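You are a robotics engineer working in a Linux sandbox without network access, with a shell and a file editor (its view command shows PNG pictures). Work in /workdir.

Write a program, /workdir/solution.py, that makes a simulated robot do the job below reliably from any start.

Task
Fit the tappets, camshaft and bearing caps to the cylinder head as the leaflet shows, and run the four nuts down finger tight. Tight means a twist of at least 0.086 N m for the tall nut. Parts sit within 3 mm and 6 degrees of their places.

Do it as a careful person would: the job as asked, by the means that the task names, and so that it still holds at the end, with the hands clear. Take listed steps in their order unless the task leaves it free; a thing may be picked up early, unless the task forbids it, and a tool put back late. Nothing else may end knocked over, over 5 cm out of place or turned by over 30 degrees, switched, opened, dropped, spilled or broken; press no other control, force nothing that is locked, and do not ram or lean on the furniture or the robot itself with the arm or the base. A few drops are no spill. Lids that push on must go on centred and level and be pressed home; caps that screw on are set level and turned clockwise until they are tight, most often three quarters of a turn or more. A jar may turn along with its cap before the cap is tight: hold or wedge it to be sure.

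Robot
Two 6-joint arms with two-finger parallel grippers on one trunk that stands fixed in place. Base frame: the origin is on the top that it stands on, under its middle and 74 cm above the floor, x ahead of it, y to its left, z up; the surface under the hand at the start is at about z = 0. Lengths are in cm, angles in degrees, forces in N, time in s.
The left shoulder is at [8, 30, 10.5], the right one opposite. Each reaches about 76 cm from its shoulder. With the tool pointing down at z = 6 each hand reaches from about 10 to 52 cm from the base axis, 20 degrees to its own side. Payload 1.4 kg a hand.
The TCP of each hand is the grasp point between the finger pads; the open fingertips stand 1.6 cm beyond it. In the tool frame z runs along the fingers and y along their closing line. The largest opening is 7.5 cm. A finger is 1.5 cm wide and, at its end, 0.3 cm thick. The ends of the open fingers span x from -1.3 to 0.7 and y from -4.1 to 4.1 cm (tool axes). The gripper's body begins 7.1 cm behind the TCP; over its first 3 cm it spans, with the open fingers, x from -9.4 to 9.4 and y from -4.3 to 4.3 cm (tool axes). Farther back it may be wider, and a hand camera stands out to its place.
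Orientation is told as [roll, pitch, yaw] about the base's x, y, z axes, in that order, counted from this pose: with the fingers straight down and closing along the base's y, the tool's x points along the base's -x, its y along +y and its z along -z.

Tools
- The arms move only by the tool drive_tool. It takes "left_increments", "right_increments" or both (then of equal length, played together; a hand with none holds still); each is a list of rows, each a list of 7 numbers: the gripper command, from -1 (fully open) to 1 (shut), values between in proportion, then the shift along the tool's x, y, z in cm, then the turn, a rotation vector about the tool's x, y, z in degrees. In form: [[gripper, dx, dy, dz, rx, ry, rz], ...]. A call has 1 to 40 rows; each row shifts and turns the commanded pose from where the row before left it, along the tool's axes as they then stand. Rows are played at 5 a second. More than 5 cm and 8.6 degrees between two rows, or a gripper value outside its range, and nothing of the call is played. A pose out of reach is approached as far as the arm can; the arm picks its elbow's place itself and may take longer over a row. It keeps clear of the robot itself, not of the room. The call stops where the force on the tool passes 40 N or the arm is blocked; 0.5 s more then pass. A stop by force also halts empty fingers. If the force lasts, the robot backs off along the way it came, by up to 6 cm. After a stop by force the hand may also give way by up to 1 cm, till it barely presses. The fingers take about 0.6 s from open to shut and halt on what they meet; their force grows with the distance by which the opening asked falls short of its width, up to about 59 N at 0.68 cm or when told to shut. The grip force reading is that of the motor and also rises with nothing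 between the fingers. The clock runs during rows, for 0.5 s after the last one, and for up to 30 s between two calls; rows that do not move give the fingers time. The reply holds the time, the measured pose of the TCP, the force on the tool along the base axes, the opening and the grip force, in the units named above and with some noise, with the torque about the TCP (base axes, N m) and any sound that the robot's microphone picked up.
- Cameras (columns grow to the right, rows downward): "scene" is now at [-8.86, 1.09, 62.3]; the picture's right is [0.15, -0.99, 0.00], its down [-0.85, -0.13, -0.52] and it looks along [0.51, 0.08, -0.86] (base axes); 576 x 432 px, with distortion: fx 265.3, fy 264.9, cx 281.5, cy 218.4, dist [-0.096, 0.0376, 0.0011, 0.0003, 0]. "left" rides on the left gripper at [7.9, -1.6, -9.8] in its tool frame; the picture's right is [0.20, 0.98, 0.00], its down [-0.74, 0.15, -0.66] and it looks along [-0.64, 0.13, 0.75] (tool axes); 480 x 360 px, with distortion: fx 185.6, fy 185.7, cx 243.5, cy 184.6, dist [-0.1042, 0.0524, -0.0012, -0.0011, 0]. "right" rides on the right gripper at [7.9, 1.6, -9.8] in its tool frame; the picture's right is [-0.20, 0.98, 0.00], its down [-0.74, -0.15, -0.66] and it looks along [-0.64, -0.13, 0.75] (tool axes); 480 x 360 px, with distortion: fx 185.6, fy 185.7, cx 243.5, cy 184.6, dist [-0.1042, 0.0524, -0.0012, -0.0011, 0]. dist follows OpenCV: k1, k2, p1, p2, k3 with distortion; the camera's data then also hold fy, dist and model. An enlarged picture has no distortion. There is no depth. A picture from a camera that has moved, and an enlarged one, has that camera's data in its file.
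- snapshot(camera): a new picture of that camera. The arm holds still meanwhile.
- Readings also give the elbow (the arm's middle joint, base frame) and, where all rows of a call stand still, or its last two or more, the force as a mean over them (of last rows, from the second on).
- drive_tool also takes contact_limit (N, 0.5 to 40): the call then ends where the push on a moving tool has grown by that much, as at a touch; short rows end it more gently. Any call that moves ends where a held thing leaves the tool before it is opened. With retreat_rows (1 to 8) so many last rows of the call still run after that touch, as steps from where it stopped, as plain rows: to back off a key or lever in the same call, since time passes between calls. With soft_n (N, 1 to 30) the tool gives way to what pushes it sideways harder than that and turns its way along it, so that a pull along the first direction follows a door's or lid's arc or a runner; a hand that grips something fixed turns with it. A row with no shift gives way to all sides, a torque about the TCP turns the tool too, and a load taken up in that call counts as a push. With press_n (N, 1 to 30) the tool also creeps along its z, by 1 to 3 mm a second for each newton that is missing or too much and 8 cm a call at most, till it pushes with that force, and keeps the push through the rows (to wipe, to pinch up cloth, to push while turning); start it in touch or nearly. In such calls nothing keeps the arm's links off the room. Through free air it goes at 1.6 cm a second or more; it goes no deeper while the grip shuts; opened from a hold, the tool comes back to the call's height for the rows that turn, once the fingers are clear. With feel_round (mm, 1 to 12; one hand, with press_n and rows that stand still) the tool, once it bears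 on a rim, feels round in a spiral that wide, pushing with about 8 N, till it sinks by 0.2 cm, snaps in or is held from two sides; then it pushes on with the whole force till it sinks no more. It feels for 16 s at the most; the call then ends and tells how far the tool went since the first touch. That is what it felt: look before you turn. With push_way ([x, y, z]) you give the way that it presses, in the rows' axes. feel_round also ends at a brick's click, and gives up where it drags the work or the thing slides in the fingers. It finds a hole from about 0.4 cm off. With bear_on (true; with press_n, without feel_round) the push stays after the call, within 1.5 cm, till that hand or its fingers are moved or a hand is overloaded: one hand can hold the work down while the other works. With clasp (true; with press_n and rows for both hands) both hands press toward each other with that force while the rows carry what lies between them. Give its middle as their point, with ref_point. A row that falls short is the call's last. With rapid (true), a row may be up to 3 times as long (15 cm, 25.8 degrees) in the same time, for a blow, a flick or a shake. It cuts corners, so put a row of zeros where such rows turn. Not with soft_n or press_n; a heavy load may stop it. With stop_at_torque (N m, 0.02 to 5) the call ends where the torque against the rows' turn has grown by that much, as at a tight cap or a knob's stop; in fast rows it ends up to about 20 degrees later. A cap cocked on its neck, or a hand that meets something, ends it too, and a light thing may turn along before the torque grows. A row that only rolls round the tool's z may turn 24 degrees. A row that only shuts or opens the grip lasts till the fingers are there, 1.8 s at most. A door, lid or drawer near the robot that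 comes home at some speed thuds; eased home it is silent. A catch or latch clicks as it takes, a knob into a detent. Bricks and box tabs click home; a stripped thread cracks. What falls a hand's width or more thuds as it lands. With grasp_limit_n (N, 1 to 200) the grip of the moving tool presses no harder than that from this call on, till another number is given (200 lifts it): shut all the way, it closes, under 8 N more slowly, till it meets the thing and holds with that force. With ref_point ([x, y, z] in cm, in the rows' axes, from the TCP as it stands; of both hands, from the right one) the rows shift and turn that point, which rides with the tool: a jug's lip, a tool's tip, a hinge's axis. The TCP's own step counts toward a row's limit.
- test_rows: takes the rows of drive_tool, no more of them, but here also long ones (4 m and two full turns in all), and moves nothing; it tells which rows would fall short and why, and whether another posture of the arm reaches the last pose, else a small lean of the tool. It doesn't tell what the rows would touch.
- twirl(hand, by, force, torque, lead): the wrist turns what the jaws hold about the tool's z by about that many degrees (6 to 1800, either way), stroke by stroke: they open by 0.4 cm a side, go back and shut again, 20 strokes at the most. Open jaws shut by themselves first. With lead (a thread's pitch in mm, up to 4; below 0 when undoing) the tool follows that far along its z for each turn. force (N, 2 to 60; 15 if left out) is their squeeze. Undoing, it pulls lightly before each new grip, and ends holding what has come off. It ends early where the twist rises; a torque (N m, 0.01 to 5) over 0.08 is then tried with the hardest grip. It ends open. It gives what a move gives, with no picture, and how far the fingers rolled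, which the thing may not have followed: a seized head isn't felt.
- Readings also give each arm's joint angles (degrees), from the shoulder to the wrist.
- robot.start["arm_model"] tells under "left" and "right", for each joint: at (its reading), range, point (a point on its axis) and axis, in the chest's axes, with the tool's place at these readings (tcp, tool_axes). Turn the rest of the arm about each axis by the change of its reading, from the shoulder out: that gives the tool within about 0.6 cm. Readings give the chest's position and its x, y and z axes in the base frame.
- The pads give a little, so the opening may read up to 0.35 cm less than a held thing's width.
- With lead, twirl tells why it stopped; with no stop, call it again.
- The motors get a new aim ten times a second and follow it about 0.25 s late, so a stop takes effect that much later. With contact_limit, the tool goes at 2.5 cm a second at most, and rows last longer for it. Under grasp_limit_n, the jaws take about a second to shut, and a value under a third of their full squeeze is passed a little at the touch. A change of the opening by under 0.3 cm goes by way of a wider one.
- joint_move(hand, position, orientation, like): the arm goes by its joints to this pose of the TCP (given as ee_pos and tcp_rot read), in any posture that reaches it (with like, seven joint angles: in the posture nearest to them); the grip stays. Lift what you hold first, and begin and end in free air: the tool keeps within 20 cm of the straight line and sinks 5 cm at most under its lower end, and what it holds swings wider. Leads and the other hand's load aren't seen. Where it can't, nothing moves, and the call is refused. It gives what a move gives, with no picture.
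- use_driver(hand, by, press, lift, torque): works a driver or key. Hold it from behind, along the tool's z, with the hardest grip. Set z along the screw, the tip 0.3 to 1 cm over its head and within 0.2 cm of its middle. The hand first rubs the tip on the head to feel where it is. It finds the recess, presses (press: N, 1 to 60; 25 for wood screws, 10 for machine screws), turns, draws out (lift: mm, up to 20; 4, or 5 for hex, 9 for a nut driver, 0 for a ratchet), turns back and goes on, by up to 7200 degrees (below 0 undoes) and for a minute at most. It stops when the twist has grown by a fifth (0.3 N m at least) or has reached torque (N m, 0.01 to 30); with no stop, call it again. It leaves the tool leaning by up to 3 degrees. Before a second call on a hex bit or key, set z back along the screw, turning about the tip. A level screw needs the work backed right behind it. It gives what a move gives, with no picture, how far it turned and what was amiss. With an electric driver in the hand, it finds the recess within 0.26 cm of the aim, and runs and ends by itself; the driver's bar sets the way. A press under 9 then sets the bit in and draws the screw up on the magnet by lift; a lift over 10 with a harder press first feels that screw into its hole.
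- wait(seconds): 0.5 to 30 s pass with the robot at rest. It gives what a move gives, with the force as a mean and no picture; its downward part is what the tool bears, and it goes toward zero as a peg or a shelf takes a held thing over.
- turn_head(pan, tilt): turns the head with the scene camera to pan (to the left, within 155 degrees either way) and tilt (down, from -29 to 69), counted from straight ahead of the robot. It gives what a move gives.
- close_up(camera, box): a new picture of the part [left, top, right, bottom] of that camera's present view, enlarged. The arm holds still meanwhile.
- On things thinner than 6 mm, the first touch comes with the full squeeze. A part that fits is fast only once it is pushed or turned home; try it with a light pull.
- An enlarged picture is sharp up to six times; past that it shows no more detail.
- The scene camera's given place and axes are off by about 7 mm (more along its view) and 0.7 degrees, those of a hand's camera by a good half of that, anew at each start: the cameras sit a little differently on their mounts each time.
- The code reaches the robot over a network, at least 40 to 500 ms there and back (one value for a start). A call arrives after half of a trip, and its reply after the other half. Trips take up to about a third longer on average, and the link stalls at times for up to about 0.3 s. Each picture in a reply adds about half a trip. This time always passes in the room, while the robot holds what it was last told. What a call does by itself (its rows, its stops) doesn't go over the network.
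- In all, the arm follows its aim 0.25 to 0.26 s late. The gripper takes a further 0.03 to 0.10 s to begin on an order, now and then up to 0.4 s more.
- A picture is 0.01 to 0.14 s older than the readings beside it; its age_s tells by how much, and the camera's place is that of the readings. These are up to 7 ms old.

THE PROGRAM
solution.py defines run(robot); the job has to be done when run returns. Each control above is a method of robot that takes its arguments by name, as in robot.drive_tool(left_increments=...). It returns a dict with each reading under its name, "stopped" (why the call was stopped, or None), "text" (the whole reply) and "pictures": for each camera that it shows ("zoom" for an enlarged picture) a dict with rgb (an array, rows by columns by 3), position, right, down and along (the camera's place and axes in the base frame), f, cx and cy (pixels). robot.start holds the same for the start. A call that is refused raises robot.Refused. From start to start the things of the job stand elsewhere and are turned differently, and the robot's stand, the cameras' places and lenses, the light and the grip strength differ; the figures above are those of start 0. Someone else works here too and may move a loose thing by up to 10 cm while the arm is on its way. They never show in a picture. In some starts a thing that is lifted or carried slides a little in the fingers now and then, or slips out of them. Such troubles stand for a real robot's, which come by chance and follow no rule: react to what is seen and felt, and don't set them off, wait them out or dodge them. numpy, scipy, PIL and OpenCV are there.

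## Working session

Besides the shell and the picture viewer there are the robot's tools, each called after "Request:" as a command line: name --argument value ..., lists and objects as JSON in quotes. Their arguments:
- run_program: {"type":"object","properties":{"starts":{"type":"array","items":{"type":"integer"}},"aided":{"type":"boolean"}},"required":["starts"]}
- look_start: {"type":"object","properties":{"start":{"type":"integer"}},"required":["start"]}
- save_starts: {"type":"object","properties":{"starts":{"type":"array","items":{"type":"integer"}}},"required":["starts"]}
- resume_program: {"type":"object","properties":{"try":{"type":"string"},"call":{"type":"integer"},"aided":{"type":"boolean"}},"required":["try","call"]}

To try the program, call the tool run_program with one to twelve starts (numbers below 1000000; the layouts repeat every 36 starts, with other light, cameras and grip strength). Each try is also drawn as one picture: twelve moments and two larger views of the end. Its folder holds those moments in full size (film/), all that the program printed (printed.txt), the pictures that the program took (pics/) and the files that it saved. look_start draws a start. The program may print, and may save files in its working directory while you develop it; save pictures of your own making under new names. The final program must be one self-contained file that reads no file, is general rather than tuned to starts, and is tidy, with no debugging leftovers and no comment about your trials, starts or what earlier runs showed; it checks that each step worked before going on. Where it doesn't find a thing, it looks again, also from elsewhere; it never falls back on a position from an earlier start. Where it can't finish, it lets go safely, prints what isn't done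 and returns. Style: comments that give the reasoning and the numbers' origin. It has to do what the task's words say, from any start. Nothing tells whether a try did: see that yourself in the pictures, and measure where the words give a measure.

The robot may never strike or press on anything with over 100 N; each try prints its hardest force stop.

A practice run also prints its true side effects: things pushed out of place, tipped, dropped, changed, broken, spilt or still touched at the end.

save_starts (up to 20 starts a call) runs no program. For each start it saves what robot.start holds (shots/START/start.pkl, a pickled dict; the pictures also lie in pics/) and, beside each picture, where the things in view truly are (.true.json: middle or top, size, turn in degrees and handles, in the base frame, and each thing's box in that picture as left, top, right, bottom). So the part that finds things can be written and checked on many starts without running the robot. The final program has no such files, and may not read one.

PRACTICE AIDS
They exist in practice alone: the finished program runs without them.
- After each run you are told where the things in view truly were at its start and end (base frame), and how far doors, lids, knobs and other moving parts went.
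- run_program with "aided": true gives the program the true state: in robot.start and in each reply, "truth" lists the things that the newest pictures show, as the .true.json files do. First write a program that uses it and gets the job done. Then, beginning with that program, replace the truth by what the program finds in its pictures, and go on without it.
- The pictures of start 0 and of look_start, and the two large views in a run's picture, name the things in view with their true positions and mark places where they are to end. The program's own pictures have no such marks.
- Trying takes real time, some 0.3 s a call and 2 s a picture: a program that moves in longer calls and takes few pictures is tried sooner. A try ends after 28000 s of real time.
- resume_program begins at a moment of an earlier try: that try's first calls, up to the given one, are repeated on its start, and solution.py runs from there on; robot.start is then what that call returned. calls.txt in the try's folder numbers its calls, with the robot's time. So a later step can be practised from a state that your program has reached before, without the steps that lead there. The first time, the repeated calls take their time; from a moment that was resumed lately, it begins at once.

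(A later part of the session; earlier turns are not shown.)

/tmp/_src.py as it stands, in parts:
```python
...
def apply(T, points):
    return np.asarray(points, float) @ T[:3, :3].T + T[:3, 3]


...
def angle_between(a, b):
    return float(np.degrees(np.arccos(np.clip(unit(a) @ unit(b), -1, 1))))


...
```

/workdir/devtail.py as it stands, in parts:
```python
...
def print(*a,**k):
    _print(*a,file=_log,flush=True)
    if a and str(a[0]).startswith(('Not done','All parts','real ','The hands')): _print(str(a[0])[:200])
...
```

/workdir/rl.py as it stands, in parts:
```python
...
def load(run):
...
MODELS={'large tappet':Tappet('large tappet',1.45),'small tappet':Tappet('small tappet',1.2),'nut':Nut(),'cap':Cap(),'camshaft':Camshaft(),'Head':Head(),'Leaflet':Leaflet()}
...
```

```bash
cd /workdir && f(){ grep -v "scene sees" runs/019_start$1/printed.txt | awk -v a=$2 -v b=$3 '{n=$1+0; if(n>0)c=n; if(c>=a&&c<=b)print}' | grep -v "^      [a-z]" | cut -c1-200; }; f 5 80 112; echo; f 4 134 147; echo; f 4 186 198; echo; f 6 80 93; echo; f 6 143 160;  echo; f 4 381 396
```

```text
80 t119 move large tappet right 5.87 [ 15.26 -25.18  -0.03] the large tappet at -2.4 cm lean 22.00 [ -3.00  -4.00 140.00  64.00  79.00  27.00] [ 61.00  12.00 105.00  63.00 111.00 -88.00] 
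     83 right sees large tappet  0.58 86 [-0.21 -0.07 -0.28] [-0.53 -0.34  0.10]
     85 right sees large tappet  0.54 87 [ 0.04 -0.04 -0.01] [-0.46 -0.07 -0.04]
   86 down err [-0.19  0.06 -0.10] [ 0.19  0.43 -0.10] F [ 1.00 -3.00  2.00] op 4.51 0.1
   87 shut err [-0.21  0.03 -0.12] [ 0.36  0.43 -0.01] F [-2.00 -1.00  2.00] op 2.78 51.3
   88 lifted  F [-0.00  1.00 -4.00] op 2.78 51.3
     89 right sees large tappet held 0.52 61 [ 0.12  0.00 -0.00] [ 0.86 -1.62  0.01]
     90 right sees large tappet held 0.71 34 [ 0.72 -0.05 -0.13] [ -0.10 -13.72   0.01]
     92 right sees large tappet held 0.74 31 [ 0.10 -0.00 -0.03] [-0.29 -1.91 -0.00]
     93 right sees Head  0.78 245 [-0.11  0.16  0.01] [ 0.07  0.34  0.26]
     95 right sees Head  0.78 239 [-0.11  0.14  0.05] [ 0.01  0.33  0.23]
   99 hover err [-0.01  0.06 -0.18] [-0.18 -0.44 -0.17] F [-0.00  2.00  0.00] op 2.78 50.8
   101 peck err [-0.07 -0.07 -0.75] [-0.07 -0.44 -0.09] F [-0.00  0.00  1.00] op 2.78 50.7
   102 seat err [-0.03  0.01  0.13] [-0.03 -0.44 -0.05] F [-1.00  5.00  4.00] op 2.78 50.7
     105 right sees Head  0.76 255 [-0.02  0.03  0.07] [-0.00  0.39  0.05]
     106 right sees large tappet  0.57 26 [ 0.53  0.32  0.00] [ 0.59  0.36  0.01]
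106 t153    seat off [ 0.54  0.31 -0.10] [ 0.59  0.36  0.00] [('large b', [30.7, -6.9, 8.1], -136.0, 48)]
Setback: the large tappet does not sit in its place.
106 t153 TROUBLE at ['step', 'fit_next', 'bring', 'check_seat'] [('left', array([ 25.82,  37.57,  16.95])), ('right', array([30.70, -6.74, 12.08]))] 
109 t163 move large tappet right 9.13 [30.44 -7.10  5.90] the large tappet at -2.4 cm lean 8.00 [ 42.00  16.00  93.00  64.00  91.00  13.00] [ 44.00  16.00  91.00  66.00  85.00 -30.00] 
     112 right sees large tappet  0.36 76 [-0.17  1.00 -0.05] [-0.51  0.15  0.01]
Setback: a large tappet is not where it should be.
112 t169 TROUBLE at ['step', 'fit_next', 'bring', 'pick', 'locate'] [('left', array([ 25.82,  37.59,  16.95])), ('right', array([30.01, -7.09, 13.06]))] 

134 t249 survey: missing [] head [31.02 -4.69] 0.33 cpu 65.26 
135 t249 move large tappet left 10.79 [ 41.97  11.59   1.43] [ 23.20  41.03   1.45] lean 120.00 [-17.00  27.00  97.00  39.00 121.00  25.00] [ 32.00 -33.00 155.00  30.00  75.00 -60.00] 
     138 left sees large tappet  0.73 82 [ 0.18 -0.07  0.00] [-0.78  0.24 -0.00]
     140 left sees large tappet  0.77 82 [-0.02  0.00 -0.04] [ 0.15  0.60  0.00]
   141 down err [-0.09  0.05  0.04] [ 0.13  0.03  0.03] F [ 2.00 -0.00  3.00] op 4.5 0.1
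   142 shut err [-0.13  0.05 -0.06] [ 0.19  0.14 -0.26] F [ 1.00  0.00  3.00] op 2.75 57.3
   143 lifted  F [ 7.00 -1.00 -1.00] op 1.9 0.1
     144 left sees large tappet held 0.33 38 [-0.33 -0.22  0.28] [ 0.39  0.78 -0.35]
     145 left sees large tappet held 0.46 60 [-0.20  0.24 -0.88] [  0.11  37.24   0.34]
Setback: the large tappet does not show in the fingers.
145 t293 TROUBLE at ['step', 'fit_next', 'bring', 'pick', 'check_hold'] [('left', array([ 42.39,  11.22,   5.74])), ('right', array([ 25.92, -37.73,  16.87]))] 
   146 !! ['stopped in row 1 (left hand): the held thing left the tool; the commanded pose is now the measured one']
Setback: a part slipped out of the fingers.
146 t295 TROUBLE at ['recover', 'grip', 'drive', 'drive'] [('left', array([ 42.37,  11.23,   5.69])), ('right', array([ 25.92, -37.73,  16.87]))] 

187 t366 move large tappet right 6.21 [ 18.73  19.49   1.53] [ 19.47 -34.86   0.45] lean 48.00 [  69.00   26.00  104.00    9.00   76.00    8.00] [ 19.00   3.00 139.00  63.00 111.00 -48.00] 
     190 right sees large tappet  0.79 94 [ 0.19 -0.10 -0.25] [ 0.19 -0.12 -0.00]
     192 right sees large tappet  0.79 90 [-0.02  0.09  0.01] [-0.08 -0.15  0.00]
   193 down err [-0.72 -0.05 -0.00] [-0.62  0.30 -0.05] F [-1.00 -1.00  3.00] op 4.5 0.0
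   194 shut err [-0.75  0.03  0.02] [-0.69  0.10 -0.12] F [ 0.00  1.00  3.00] op 2.75 56.9
   195 lifted  F [ 1.00  5.00 -3.00] op 2.75 56.8
     196 right sees large tappet held 0.66 53 [-0.46  0.04 -0.14] [ 0.15  4.68 -0.01]
   197 !! ['stopped in row 7 (right hand): the held thing left the tool; the commanded pose is now the measured one']
Setback: a part slipped out of the fingers.
197 t391 TROUBLE at ['step', 'fit_next', 'bring', 'set_down', 'travel', 'glide', 'drive', 'drive'] [('left', array([ 25.68,  37.48,  17.06])), ('right', array([ 28.22,   9.05,  16.38]))] 

81 t140 move large tappet right 12.06 [ 38.55 -14.34   2.60] [ 18.21 -20.66   1.45] lean 132.00 [ 30.00  -5.00 145.00 -10.00 100.00  10.00] [-15.00  -0.00 151.00  53.00  54.00  50.00] 
     84 right sees large tappet  0.69 82 [ 0.30 -0.09  0.18] [ 0.13  0.08  0.03]
     86 right sees large tappet  0.75 82 [-0.03  0.04 -0.01] [ 0.11  0.50  0.16]
   87 down err [-0.13  0.00 -0.26] [-0.03  0.43 -0.24] F [ 1.00 -0.00  2.00] op 4.5 0.2
   88 shut err [-0.18  0.01 -0.34] [-0.06  0.62 -0.09] F [-1.00 -1.00  1.00] op 2.77 60.2
   89 lifted  F [ 0.00 -1.00 -3.00] op 2.03 0.1
     90 right sees large tappet held 0.36 40 [ 0.01  0.00  0.16] [ 0.24  0.26  0.00]
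     91 right sees large tappet held 0.42 47 [ 0.46 -0.02  0.65] [-0.10 -9.45  0.04]
Setback: the large tappet does not show in the fingers.
91 t167 TROUBLE at ['step', 'fit_next', 'bring', 'pick', 'check_hold'] [('left', array([ 25.81,  37.75,  17.29])), ('right', array([ 36.93, -14.86,   4.82]))] 
   92 !! ['stopped in row 1 (right hand): the held thing left the tool; the commanded pose is now the measured one']
Setback: a part slipped out of the fingers.
92 t169 TROUBLE at ['recover', 'grip', 'drive', 'drive'] [('left', array([ 25.81,  37.75,  17.29])), ('right', array([ 36.91, -14.84,   4.79]))] 
   INJECT drop large tappet at [ 36.91 -14.85   4.79]
Setback: a part slipped out of the fingers.

143 t252 move large tappet left 6.58 [ 21.54  45.87   1.56] [ 10.29 -13.70   0.45] lean 66.00 [  8.00 -10.00 147.00  41.00  62.00  72.00] [-76.00  16.00 120.00   3.00 113.00  26.00] 
     146 left sees large tappet  0.60 85 [-0.01  0.08  0.30] [ 0.20 -0.03  0.00]
     148 left sees large tappet  0.53 85 [-0.03 -0.05 -0.19] [ 0.05  0.01  0.00]
   149 down err [-0.55 -0.23 -0.24] [ 0.92  0.11  0.66] F [-2.00 -7.00  9.00] op 4.46 0.8
   150 shut err [-0.56 -0.06 -0.30] [ 0.87  0.83  0.71] F [-0.00 -3.00  4.00] op 2.77 60.6
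   151 lifted  F [-1.00 -1.00 -4.00] op 2.77 59.5
     152 left sees large tappet held 0.60 55 [-0.24  0.04  0.05] [-0.24 -2.03  0.06]
     153 left sees large tappet held 0.51 62 [ 0.31 -0.00  0.44] [ -0.29 -19.68  -0.05]
Setback: the large tappet does not show in the fingers.
153 t273 TROUBLE at ['step', 'fit_next', 'bring', 'pick', 'check_hold'] [('left', array([ 21.32,  43.89,   5.48])), ('right', array([ 25.98, -37.22,  16.46]))] 
     158 left sees large tappet held 0.55 55 [-0.16 -0.01  0.08] [ 0.09 -2.54 -0.01]
     159 left sees large tappet held 0.47 62 [ 0.33 -0.01  0.45] [ -0.23 -19.68  -0.05]
Setback: the large tappet does not show in the fingers.
159 t283 TROUBLE at ['recover', 'set_down', 'check_hold'] [('left', array([ 19.43,  43.71,   5.30])), ('right', array([ 25.98, -37.22,  16.46]))] 

     383 left sees small tappet  0.65 85 [-0.03 -0.02  0.15] [ 0.20  0.01 -0.00]
     385 left sees small tappet  0.81 64 [-0.06  0.02  0.01] [-0.07  0.20  0.00]
   386 down err [-0.03 -0.00  0.16] [ 0.09 -0.12  0.38] F [-1.00 -1.00  4.00] op 3.99 0.1
   387 shut err [ 0.01  0.02  0.15] [ 0.18  0.07  0.44] F [-1.00 -1.00  3.00] op 2.26 57.8
   388 lifted  F [ 0.00  1.00 -3.00] op 2.26 56.6
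     389 left sees small tappet held 0.62 37 [-0.01  0.04 -0.24] [ 0.68  0.35  0.04]
     391 left sees small tappet held 0.56 57 [-0.24 -0.06  0.07] [ 0.05  1.43 -0.14]
     392 left sees small tappet held 0.57 57 [-0.23 -0.05  0.08] [-0.02  1.42 -0.13]
Setback: the small tappet does not show in the fingers.
392 t729 TROUBLE at ['step', 'fit_next', 'bring', 'set_down', 'check_hold'] [('left', array([ 42.73,  42.13,   5.50])), ('right', array([ 26.16, -37.62,  17.07]))] 
     396 left sees small tappet held 0.64 37 [ 0.01 -0.00 -0.00] [-0.09  0.20  0.00]
```

```bash
cd /workdir && python3 rl.py 019:5 83 85 89 90 92 106 019:6 84 86 152 && python3 - <<'E'
from rl import *
def tr(run,ns,word):
    calls,f=load(run)
    for n in ns:
        F=[x for x in f if x['n']==n]
        r=calls[n][2]
        T=[(t['centre'],t['yaw'],t['tilt']) for t in r.get('truth',[]) if word in t['name']]
        if F:
            x=max(F,key=lambda x:x['score']); P=x['pose']@x['T']; m=MODELS[x['name']]
            print(run,n,'fit',apply(P,m.middle).round(2),round(angle_between(P[:3,2],Z),1),T)
tr('019:5',[83,85,89,90,92,106],'large'); tr('019:6',[84,86,146,148,152,153],'large')
E
```

```text
019:5 83 fit [ 15.05 -25.24   0.99] 0.5 [([15.2, -25.1, 1.3], 40.0, 0), ([31.0, -2.3, 7.3], 152.0, 0)]
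019:5 85 fit [ 15.08 -25.27   0.98] 0.9 [([15.2, -25.1, 1.3], 40.0, 0), ([31.0, -2.3, 7.3], 152.0, 0)]
019:5 89 fit [ 15.23 -25.41   4.32] 2.8 [([15.2, -25.2, 4.6], 40.0, 1), ([31.0, -2.3, 7.3], 152.0, 0)]
019:5 90 fit [ 15.5  -25.61   4.16] 14.9 [([15.2, -25.2, 4.6], 40.0, 1), ([31.0, -2.3, 7.3], 152.0, 0)]
019:5 92 fit [30.72 -7.11 10.13] 2.6 [([31.0, -7.5, 10.9], -139.0, 15), ([31.0, -2.3, 7.3], 152.0, 0)]
019:5 106 fit [30.46 -7.06  7.37] 0.8 [([30.7, -6.9, 8.1], -136.0, 48), ([31.0, -2.3, 7.3], 152.0, 0)]
019:6 84 fit [ 38.25 -14.44   1.12] 179.8 [([38.5, -14.4, 1.3], -159.0, 0), ([40.7, 51.1, 1.3], -152.0, 0)]
019:6 86 fit [ 38.27 -14.41   1.13] 179.4 [([38.5, -14.4, 1.3], -159.0, 0), ([40.7, 51.1, 1.3], -152.0, 0)]
019:6 146 fit [22.2  44.41  1.55] 89.9 [([37.7, -15.0, 1.3], -148.0, 0), ([22.4, 44.4, 1.4], -157.0, 91)]
019:6 148 fit [22.16 44.6   1.52] 89.9 [([37.7, -15.0, 1.3], -148.0, 0), ([22.4, 44.4, 1.4], -157.0, 91)]
019:6 152 fit [21.36 44.23  4.85] 88.0 [([37.7, -15.0, 1.3], -148.0, 0), ([21.5, 44.2, 4.6], -153.0, 90)]
019:6 153 fit [21.5  43.95  4.69] 70.9 [([37.7, -15.0, 1.3], -148.0, 0), ([21.5, 44.2, 4.6], -153.0, 90)]
```

View /workdir/v/a.png

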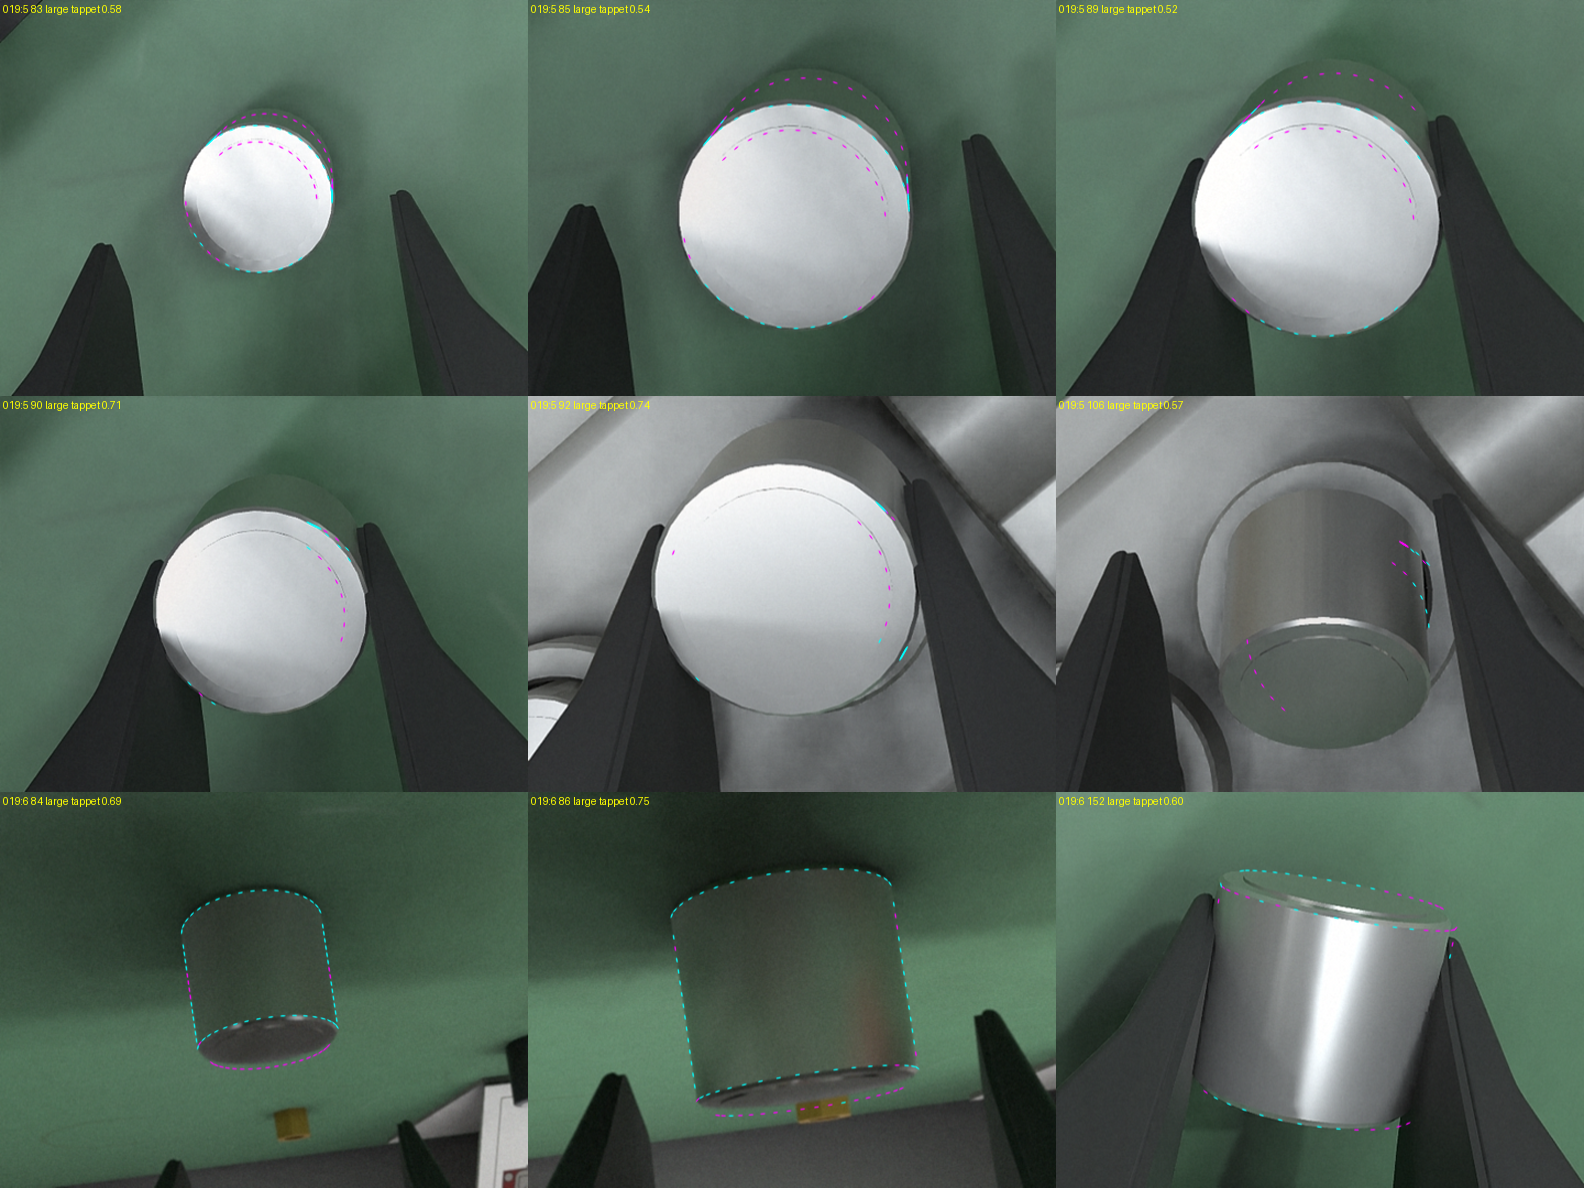

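```bash
cd /workdir && f(){ grep -v "scene sees" runs/019_start$1/printed.txt | awk -v a=$2 -v b=$3 '{n=$1+0; if(n>0)c=n; if(c>=a&&c<=b)print}' | grep -v "^      [a-z]" | cut -c1-200; }; f 8 294 309; echo; f 11 124 145;  python3 rl.py 019:11 124 130 132 019:1 87 92 019:7 156 019:6 384 019:9 139 224
```

```text
295 t449 move small tappet right 4.39 [ 31.54 -41.11  -0.04] the small tappet at -9.6 cm lean 8.00 [-24.00   6.00 120.00  45.00  88.00  -7.00] [ 33.00   6.00 105.00  60.00  87.00 -10.00] 
     298 right sees small tappet  0.89 118 [-0.10 -0.32 -0.09] [-0.52  0.31  0.03]
     300 right sees small tappet  0.77 118 [-0.02  0.02 -0.02] [-0.12  0.14 -0.04]
   301 down err [-0.17  0.10  0.04] [-0.01  0.22 -0.12] F [ 1.00 -1.00  3.00] op 4.0 0.1
   302 shut err [-0.20  0.08 -0.11] [ 0.08  0.42 -0.12] F [-1.00 -1.00  2.00] op 2.27 56.7
   INJECT drop small tappet at [ 30.90 -41.17   3.67]
Setback: a part slipped out of the fingers.
305 t461 TROUBLE at ['step', 'fit_next', 'bring', 'pick', 'straight', 'glide', 'drive'] [('left', array([ 25.95,  36.84,  16.08])), ('right', array([ 31.06, -41.25,   3.95]))] 
   308 !! ['stopped in row 9 (right hand): the held thing left the tool; the commanded pose is now the measured one']
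Setback: a part slipped out of the fingers.
308 t466 TROUBLE at ['recover', 'settle', 'drive', 'drive'] [('left', array([ 25.95,  36.84,  16.08])), ('right', array([ 30.81, -41.14,   7.69]))] 

     124 left sees large tappet confirm 0.71 63 [-0.24  0.09  0.50] [ 0.38  0.61 -0.00]
124 t187 confirmed [ 41.20   2.47   2.30] 178.85 [('large b', [41.3, 2.5, 2.3], -102.0, 180)]
131 t201 viewpoint right 543 ['small tappet'] 
136 t207 viewpoint left 355 ['small tappet'] 
139 t212 viewpoint left 257 ['small tappet'] 
     141 left sees small tappet rank 0 merit 0.40 covered 0.99 0.43 121 
     141 left sees small tappet rank 1 merit 0.47 covered 0.99 0.63 72 
     141 left sees small tappet rank 2 merit 0.29 covered 1.00 0.43 72 
     142 left sees small tappet rank 0 merit 0.00 covered 0.00 0.54 69 
     142 left sees small tappet rank 1 merit -0.10 covered 0.00 0.00 0 
     142 left sees small tappet rank 2 merit -0.10 covered 0.00 0.59 28 
     143 left sees small tappet rank 0 merit 0.34 covered 0.61 0.36 103 
     143 left sees small tappet rank 1 merit 0.37 covered 0.83 0.52 72 
     143 left sees small tappet rank 2 merit 0.21 covered 0.70 0.35 70 
145 t222 viewpoint right 205 ['small tappet'] Traceback (most recent call last):
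  File "/workdir/rl.py", line 47, in <module>
    show(items,cols,scale,raw)
    ~~~~^^^^^^^^^^^^^^^^^^^^^^
  File "/workdir/rl.py", line 36, in show
    else: im=cv2.resize(view_at(calls,n).rgb,None,fx=scale,fy=scale); labels.append('%s %d'%(run,n))
                        ~~~~~~~^^^^^^^^^
  File "/workdir/rl.py", line 21, in view_at
    p=unpack(calls[n][2])['pictures']; return View(p.get('zoom') or list(p.values())[0])
                                                                    ~~~~~~~~~~~~~~~~^^^
IndexError: list index out of range
```

View /workdir/v/a.png

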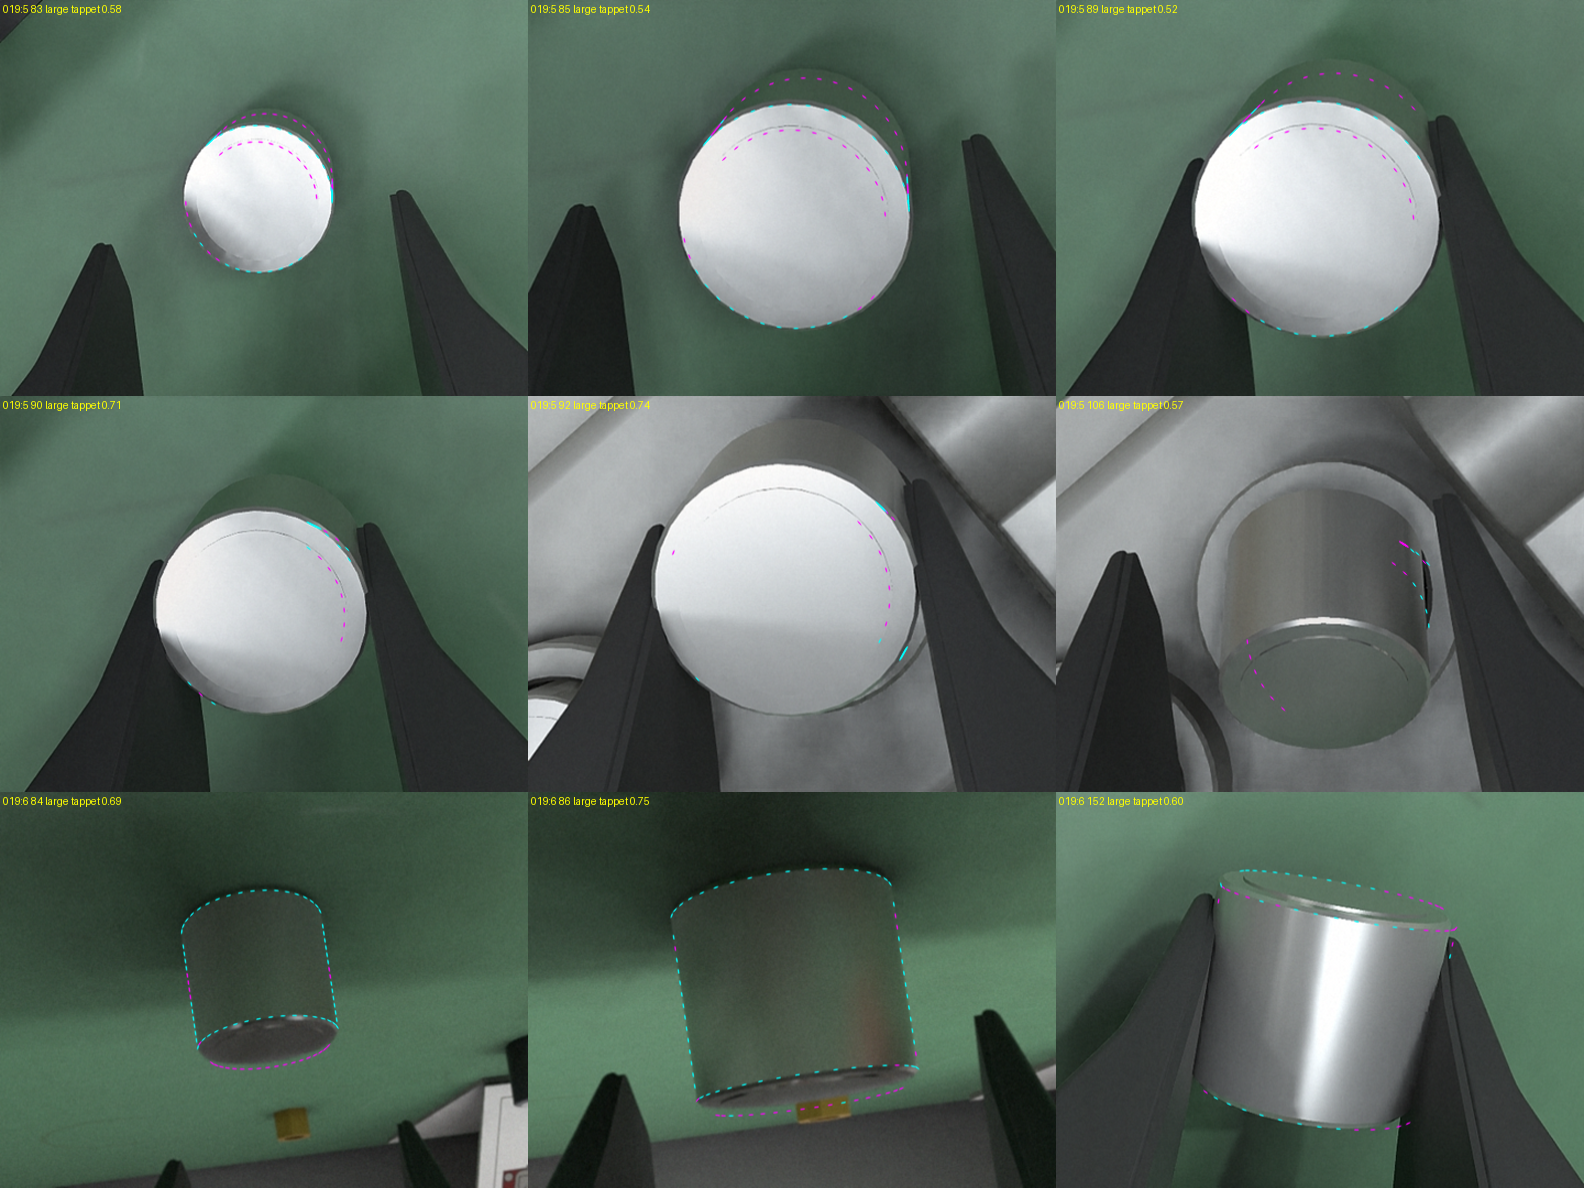

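```bash
cd /workdir && wc -l src/*.py && cat build.sh && cat src/a_geom.py src/b_vision.py
```

```text
   158 src/a_geom.py
   263 src/b_vision.py
   328 src/c_models.py
   103 src/d_chain.py
   330 src/e_arm.py
   121 src/f_eyes.py
   212 src/g_cell.py
   273 src/h_find.py
   149 src/i_plan.py
   209 src/j_job.py
   113 src/k_nuts.py
   105 src/l_seek.py
   134 src/m_run.py
  2498 total
#!/bin/bash
# build.sh dev [extra files] | final
cd /workdir
if [ "$1" = final ]; then cat src/*.py | grep -v '  # dev$' > solution.py; else shift; cat src/*.py devtail.py "$@" > solution.py; fi
python3 -m py_compile solution.py && wc -l solution.py
import copy
import itertools

import cv2
import numpy as np
from scipy.optimize import linear_sum_assignment
from scipy.spatial import ConvexHull
from scipy.spatial.transform import Rotation

X, Y, Z = np.eye(3)


# ---------------------------------------------------------------- poses (4 x 4, cm)

def unit(v):
    v = np.asarray(v, float)
    return v / np.maximum(np.linalg.norm(v, axis=-1, keepdims=True), 1e-12)


def turn(vector):
    """Rotation matrix of a rotation vector in radians."""
    return cv2.Rodrigues(np.asarray(vector, float))[0]


def turn_of(R):
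    return Rotation.from_matrix(R).as_rotvec()


def about(axis, degrees):
    return turn(unit(axis) * np.radians(degrees))


def pose(p=(0, 0, 0), R=None):
    T = np.eye(4)
    T[:3, 3] = p
    if R is not None:
        T[:3, :3] = R
    return T


def flat_pose(x, y, z, yaw):
    return pose((x, y, z), about(Z, yaw))


def up(T, height):
    return pose(height * Z) @ T


def inv(T):
    return pose(-T[:3, :3].T @ T[:3, 3], T[:3, :3].T)


def apply(T, points):
    return np.asarray(points, float) @ T[:3, :3].T + T[:3, 3]


def nudge(T, d):
    """T shifted by d[:3] and turned by d[3:], both in its own axes."""
    return T @ pose(d[:3], turn(d[3:]))


def gap(A, B):
    """The nudge that takes A to B."""
    D = inv(A) @ B
    return np.r_[D[:3, 3], turn_of(D[:3, :3])]


def angle_between(a, b):
    return float(np.degrees(np.arccos(np.clip(unit(a) @ unit(b), -1, 1))))


def yaw_of(v):
    return float(np.degrees(np.arctan2(v[1], v[0])))


def wrap(angle, period=360.0):
    return (angle + period / 2) % period - period / 2


def prior_of(shift, degrees):
    """Information matrix of a pose known to so many cm and degrees (each one number or three)."""
    sd = np.r_[np.ones(3) * shift, np.ones(3) * np.radians(degrees)]
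    return np.diag(1 / sd ** 2)


def adjoint(T):
    """Takes a nudge in the axes of T to the same nudge in the axes that T is given in."""
    A = np.zeros((6, 6))
    A[:3, :3] = A[3:, 3:] = T[:3, :3]
    A[:3, 3:] = np.cross(T[:3, 3], T[:3, :3].T).T
    return A


def prior_at(T, shift, degrees, point=(0, 0, 0)):
    """A prior for nudges of T, told for one of the model's points and in the axes that T is given in."""
    A = adjoint(pose(-T[:3, :3] @ point, T[:3, :3]))
    return A.T @ prior_of(shift, degrees) @ A


# ---------------------------------------------------------------- convex solids

class Solid:
    """A convex body as the planes that bound it; it hides edges and stands in the hand's way."""

    def __init__(self, corners, planes=None):
        self.corners = np.asarray(corners, float)
        if planes is None:
            planes = np.unique(np.round(ConvexHull(self.corners).equations, 4), axis=0)
        self.planes = planes
        self.middle = self.corners.mean(0)
        self.radius = np.linalg.norm(self.corners - self.middle, axis=1).max()

    def moved(self, T):
        normals = self.planes[:, :3] @ T[:3, :3].T
        return Solid(apply(T, self.corners), np.c_[normals, self.planes[:, 3] - normals @ T[:3, 3]])

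    def distance(self, points):
        """Lower bound of the distance of points, below 0 inside."""
        return (points @ self.planes[:, :3].T + self.planes[:, 3]).max(-1)

    def hides(self, eye, points, grow=0.0):
        """Which of the points lie behind the solid, seen from the eye."""
        rate = (points - eye) @ self.planes[:, :3].T
        room = grow - (self.planes[:, :3] @ eye + self.planes[:, 3])
        t = room / np.where(np.abs(rate) < 1e-9, 1e-9, rate)
        enter = np.where(rate < -1e-9, t, -np.inf).max(1)
        leave = np.where(rate >= -1e-9, t, np.inf).min(1)
        return (enter < leave) & (enter < 1) & (leave > 0)


def box(xs, ys, zs):
    return Solid(list(itertools.product(xs, ys, zs)))


def ring_points(centre, radius, n, axis=Z, phase=0.0):
    u = X if abs(axis[0]) < 0.5 else Y
    a = phase + np.arange(n) * 2 * np.pi / n
    return np.asarray(centre, float) + radius * (np.outer(np.cos(a), u) + np.outer(np.sin(a), np.cross(axis, u)))


def drum(a, b, radius, n=16):
    axis = unit(np.subtract(b, a))
    return Solid(np.r_[ring_points(a, radius, n, axis), ring_points(b, radius, n, axis)])


def moved(solids, T):
    return [s.moved(T) for s in solids]


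def corners_of(solids):
    return np.concatenate([s.corners for s in solids])


def in_sight(eye, points, solids, grow=0.0):
    seen = np.ones(len(points), bool)
    for solid in solids:
        seen[seen] = ~solid.hides(eye, points[seen], grow)
    return seen


# ---------------------------------------------------------------- pictures and edge fitting

class View:
    """An undistorted picture. `read` is the camera's pose as the robot tells it."""

    def __init__(self, picture):
        self.rgb = np.asarray(picture["rgb"], np.float32)
        self.f, self.c = float(picture["f"]), np.array([picture["cx"], picture["cy"]], float)
        self.c -= 0.5  # cx and cy count from the corner of the first pixel
        if "dist" in picture:
            lens = np.array([[self.f, 0, self.c[0]], [0, picture["fy"], self.c[1]], [0, 0, 1]])
            ideal = np.array([[self.f, 0, self.c[0]], [0, self.f, self.c[1]], [0, 0, 1]])
            self.rgb = cv2.undistort(self.rgb, lens, np.asarray(picture["dist"], float), None, ideal)
        axes = np.array([picture["right"], picture["down"], picture["along"]], float).T
        self.read = pose(picture["position"], Rotation.from_matrix(axes).as_matrix())
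        self.size = np.array(self.rgb.shape[1::-1])
        self._soft = {}

    def soft(self, sigma):
        if sigma not in self._soft:
            self._soft[sigma] = cv2.GaussianBlur(self.rgb, (0, 0), sigma)
        return self._soft[sigma]

    def pixel(self, points):
        """Pixels of points in the camera's axes."""
        return self.c + self.f * points[..., :2] / np.maximum(points[..., 2:], 1e-3)

    def ray(self, pixels):
        pixels = np.asarray(pixels, float)
        return np.concatenate([(pixels - self.c) / self.f, np.ones(pixels.shape[:-1] + (1,))], -1)

    def inside(self, pixels, border=0):
        return ((pixels >= border) & (pixels <= self.size - 1 - border)).all(-1)

    def colours(self, pixels, sigma=0.7):
        flat = pixels.reshape(-1, pixels.shape[-2], 2).astype(np.float32)
        got = cv2.remap(self.soft(sigma), flat, None, cv2.INTER_LINEAR, borderMode=cv2.BORDER_REPLICATE)
        return got.reshape(pixels.shape[:-1] + (3,))


# What is expected across an edge, as weights on the relative change of red, green and blue toward
# its inner side. Relative changes are the same under any brightness and colour cast.
ANY = np.zeros(3)
BRIGHT = np.ones(3) / 3
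DARK = -BRIGHT
RED = np.array([0.6, -0.6, 0.0])
BRASS = np.array([0.7, 0.0, -0.7])
NOT_GREEN = np.array([1.0, -1.6, 0.6])


class Edges:
    """Sample points on the edges of a model: place, direction, inner side, expected change, label."""

    def __init__(self):
        self.parts = []

    def add(self, points, tangents, inner, kind, label):
        n = len(points)
        if n:
            full = [np.broadcast_to(np.asarray(v, float), (n, 3)) for v in (points, tangents, inner, kind)]
            self.parts.append((np.concatenate(full, 1), [label] * n))

    def line(self, a, b, inner, kind, label, step):
        a, b = np.asarray(a, float), np.asarray(b, float)
        n = max(1, int(np.linalg.norm(b - a) / step))
        self.add(a + np.outer((np.arange(n) + 0.5) / n, b - a), unit(b - a), inner, kind, label)

    def circle(self, centre, radius, kind, label, n, axis=Z, keep=None):
        """`keep` picks samples by their outward direction."""
        out = ring_points((0, 0, 0), 1.0, n, axis, 0.1)
        if keep is not None:
            out = out[keep(out)]
        self.add(np.asarray(centre) + radius * out, np.cross(axis, out), -out, kind, label)

    def flanks(self, a, b, radius, eye, kind, label, step):
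        """The two outlines of a cylinder from a to b."""
        a, b = np.asarray(a, float), np.asarray(b, float)
        axis = unit(b - a)
        toward = (eye - a) - axis * ((eye - a) @ axis)
        cos = min(radius / max(np.linalg.norm(toward), 1e-6), 1.0)
        for side in (-1, 1):
            out = cos * unit(toward) + side * np.sqrt(1 - cos ** 2) * np.cross(axis, unit(toward))
            self.line(a + radius * out, b + radius * out, -out, kind, label, step)

    def prism(self, outline, z0, z1, eye, outer, crease, label, step, trim=0.08):
        """An upright prism over a counter-clockwise outline: `outer` on its contour, `crease` inside it."""
        corners = np.c_[np.asarray(outline, float), np.zeros(len(outline))]
        along = unit(np.roll(corners, -1, 0) - corners)
        out = np.cross(along, Z)
        seen = ((eye - corners) * out).sum(1) > 0
        for i, a in enumerate(corners):
            a0, b0 = a + trim * along[i], corners[(i + 1) % len(corners)] - trim * along[i]
            for z, face_seen, inward in ((z1, eye[2] > z1, -Z), (z0, eye[2] < z0, Z)):
                if face_seen != seen[i]:
                    self.line(a0 + z * Z, b0 + z * Z, -out[i] if face_seen else inward, outer, label, step)
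                elif face_seen and crease is not None:
                    self.line(a0 + z * Z, b0 + z * Z, -out[i], crease, label + " crease", step)
            if seen[i] != seen[i - 1] and z1 - z0 > 4 * trim:
                self.line(a + (z0 + trim) * Z, a + (z1 - trim) * Z, along[i] if seen[i] else -along[i - 1],
                          outer, label, step)

    def drop(self, unwanted):
        for i, (data, labels) in enumerate(self.parts):
            keep = ~unwanted(data[:, :3])
            self.parts[i] = (data[keep], labels[:keep.sum()])

    def include(self, other, T):
        for data, labels in other.parts:
            p, t, s = apply(T, data[:, :3]), data[:, 3:6] @ T[:3, :3].T, data[:, 6:9] @ T[:3, :3].T
            self.parts.append((np.c_[p, t, s, data[:, 9:]], labels))

    def arrays(self):
        data = np.concatenate([p[0] for p in self.parts])
        return data[:, :3], data[:, 3:6], data[:, 6:9], data[:, 9:], np.concatenate([p[1] for p in self.parts])


class Sampled:
    """The edge samples of a model that a view shows, for the model at T in the camera's axes."""

    def __init__(self, view, model, T, screens):
        eye = inv(T)[:3, 3]
        points, tangents, inner, kinds, labels = model.edges(eye).arrays()
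        q = apply(T, points)
        keep = (q[:, 2] > 2) & view.inside(view.pixel(q), 3)
        # A sample lies on its own body, so that body is shrunk a little; other things are grown.
        for solid in model.solids:
            keep[keep] = ~solid.hides(eye, points[keep], -0.06)
        for solid in screens:
            keep[keep] = ~solid.hides(np.zeros(3), q[keep], 0.1)
        self.points, self.kinds, self.labels, q = points[keep], kinds[keep], labels[keep], q[keep]
        self.pixels = view.pixel(q)
        self.along = unit(view.pixel(q + 0.01 * tangents[keep] @ T[:3, :3].T) - self.pixels)
        across = self.along[:, ::-1] * [1, -1]
        inward = view.pixel(q + 0.01 * inner[keep] @ T[:3, :3].T) - self.pixels
        self.normals = across * np.where((across * inward).sum(1) < 0, -1, 1)[:, None]
        # How far each sample moves across its edge, in pixels, for a nudge of the model.
        g = view.f / q[:, 2:] * np.c_[self.normals, -(self.normals * q[:, :2]).sum(1) / q[:, 2]] @ T[:3, :3]
        self.jacobian = np.c_[g, np.cross(self.points, g)]


def strength(change, kinds):
    """0 to 1: how well relative colour changes match what is expected; 4 % a pixel counts half."""
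    signed = np.maximum((change * kinds).sum(-1), 0)
    s = np.where(np.abs(kinds).sum(-1) > 0, signed, np.sqrt((change ** 2).mean(-1)))
    return s / (s + 0.04)


def find_edges(view, s, reach):
    """For each sample the offset across its edge (px) of the likeliest edge within reach, and its strength."""
    step = max(0.5, reach / 10)
    sigma = 0.7 if step < 0.8 else 1.2 if step < 1.6 else 2.0
    offsets = np.arange(-np.ceil(reach / step) - 4, np.ceil(reach / step) + 5) * step
    grid = s.pixels[:, None] + offsets[None, :, None] * s.normals[:, None]
    colour = sum(view.colours(grid + k * s.along[:, None], sigma) for k in (-1.2, 0, 1.2)) / 3
    # Dividing by a wide mean, not by the pixel itself, keeps the edge from creeping to its dark side.
    level = cv2.blur(colour, (9, 1), borderType=cv2.BORDER_REPLICATE) + 20
    slope = np.gradient(colour, step, axis=1)
    match = strength(slope / level * (sigma / 0.7) ** 0.5, s.kinds[:, None])
    peak = np.zeros_like(match, bool)
    peak[:, 3:-3] = (match[:, 3:-3] >= match[:, 2:-4]) & (match[:, 3:-3] > match[:, 4:-2])
    merit = np.where(peak, match ** 2 * np.exp(-2 * (offsets / reach) ** 2), 0)
    rows, best = np.arange(len(merit)), merit.argmax(1).clip(3, len(offsets) - 4)
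    found = np.where(merit[rows, best] > 0, match[rows, best], 0)
    # The place itself is the peak of the plain slope, taken along the colour change that was found.
    plain = (slope * unit(slope[rows, best])[:, None]).sum(-1)
    for _ in range(2):
        best += np.stack([plain[rows, best + k] for k in (-1, 0, 1)]).argmax(0) - 1
    a, b, c = (plain[rows, best + k] for k in (-1, 0, 1))
    return offsets[best] + step * np.clip(0.5 * (a - c) / np.minimum(a - 2 * b + c, -1e-6), -0.5, 0.5), found


class Fit:
    """A model's pose T in the camera's axes, with what the picture alone tells of it (info)."""

    def __init__(self, T, info=None, labels=(), hits=()):
        self.T, self.info = T, np.zeros((6, 6)) if info is None else info
        self.labels, self.hits = np.asarray(labels, str), np.asarray(hits, float)
        self.count = len(self.hits)
        self.score = float(self.hits.mean()) if self.count else 0.0

    def share(self, word):
        """Mean match and number of the samples whose label holds the word."""
        mine = np.char.find(self.labels, word) >= 0
        return (float(self.hits[mine].mean()) if mine.any() else 0.0), int(mine.sum())


def fit_edges(view, model, T, prior, reach=6.0, screens=(), expected=None):
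    """Pull the model onto the picture's edges, searching ever less widely.

    The prior holds it to `expected` (T if None); screens are solids in the camera's axes that hide it.
    """
    expected = T if expected is None else expected
    reaches = [2.5, 2.5]
    while reaches[0] < reach:
        reaches.insert(0, reaches[0] * 1.5)
    for width in reaches:
        s = Sampled(view, model, T, screens)
        if len(s.points) < 8:
            return Fit(T)
        offset, found = find_edges(view, s, width)
        scale, d, pull = 0.3 * width, np.zeros(6), gap(T, expected)
        for _ in range(5):
            near = 1 / (1 + ((offset - s.jacobian @ d) / scale) ** 2)
            # Neighbouring samples share their errors, so each counts as if it were 1 px off.
            w = found ** 2 * near ** 2 / max(1.0, scale) ** 2
            info = s.jacobian.T @ (w[:, None] * s.jacobian)
            d = np.linalg.solve(info + prior, s.jacobian.T @ (w * offset) + prior @ pull)
        T = nudge(T, d)
    hits = np.clip(found / 0.5, 0, 1) * np.exp(-0.5 * ((offset - s.jacobian @ d) / 1.0) ** 2)
    return Fit(T, info, s.labels, hits)


def best_shifts(view, model, T, reach, screens=(), count=1):
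    """The shifts in the picture (px), within reach, that lay the model's edges best on the picture's."""
    s = Sampled(view, model, T, screens)
    if len(s.points) < 8:
        return [(0.0, np.zeros(2))]
    pick = slice(None, None, 1 + len(s.points) // 300)
    step = 2 if reach < 30 else 3 if reach < 70 else int(reach / 20)
    image = view.soft(0.6 * step)
    level = view.soft(4.0) + 20
    gx, gy = np.gradient(image, axis=1) / level, np.gradient(image, axis=0) / level
    axis = np.arange(-int(reach // step), int(reach // step) + 1) * step
    shifts = np.stack(np.meshgrid(axis, axis), -1).reshape(-1, 2)
    at = np.rint(s.pixels[pick][:, None] + shifts).astype(int)
    ok = view.inside(at)
    u, v = np.clip(at, 0, view.size - 1).transpose(2, 0, 1)
    n = s.normals[pick][:, None, None]
    across = gx[v, u] * n[..., 0] + gy[v, u] * n[..., 1]
    lengthwise = gy[v, u] * n[..., 0] - gx[v, u] * n[..., 1]
    aligned = (across ** 2).sum(-1) / ((across ** 2 + lengthwise ** 2).sum(-1) + 1e-9)
    score = (strength(1.5 * across, s.kinds[pick][:, None]) * aligned ** 2 * ok).mean(0)
    best = []
    for _ in range(count):
        i = score.argmax()
        best.append((float(score[i]), shifts[i].astype(float)))
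        score[np.linalg.norm(shifts - shifts[i], axis=1) < 3 * step] = 0
    return best


def swung(view, T, shift, point=(0, 0, 0)):
    """T as it would be if the camera were turned so that the model's point moves by shift pixels."""
    q = apply(T, point)
    a, b = unit(q), unit(view.ray(view.pixel(q) + shift))
    return pose(R=turn(np.cross(a, b))) @ T


def search(view, model, guesses, prior, reach, screens=(), tries=4, point=(0, 0, 0)):
    """The best fit from any of the guessed poses (camera's axes), each moved by up to `reach` cm.

    The prior may be a function of the guess.
    """
    starts = []
    for T in guesses:
        pixels = reach * view.f / np.linalg.norm(apply(T, point))
        for score, shift in best_shifts(view, model, T, pixels, screens, 2):
            starts.append((score, swung(view, T, shift, point), T))
    starts.sort(key=lambda start: -start[0])
    fits = [fit_edges(view, model, T, prior(guess) if callable(prior) else prior, 8.0, screens, guess)
            for _, T, guess in starts[:tries]]
    return max(fits, key=lambda fit: fit.score * fit.count / (fit.count + 10))
```

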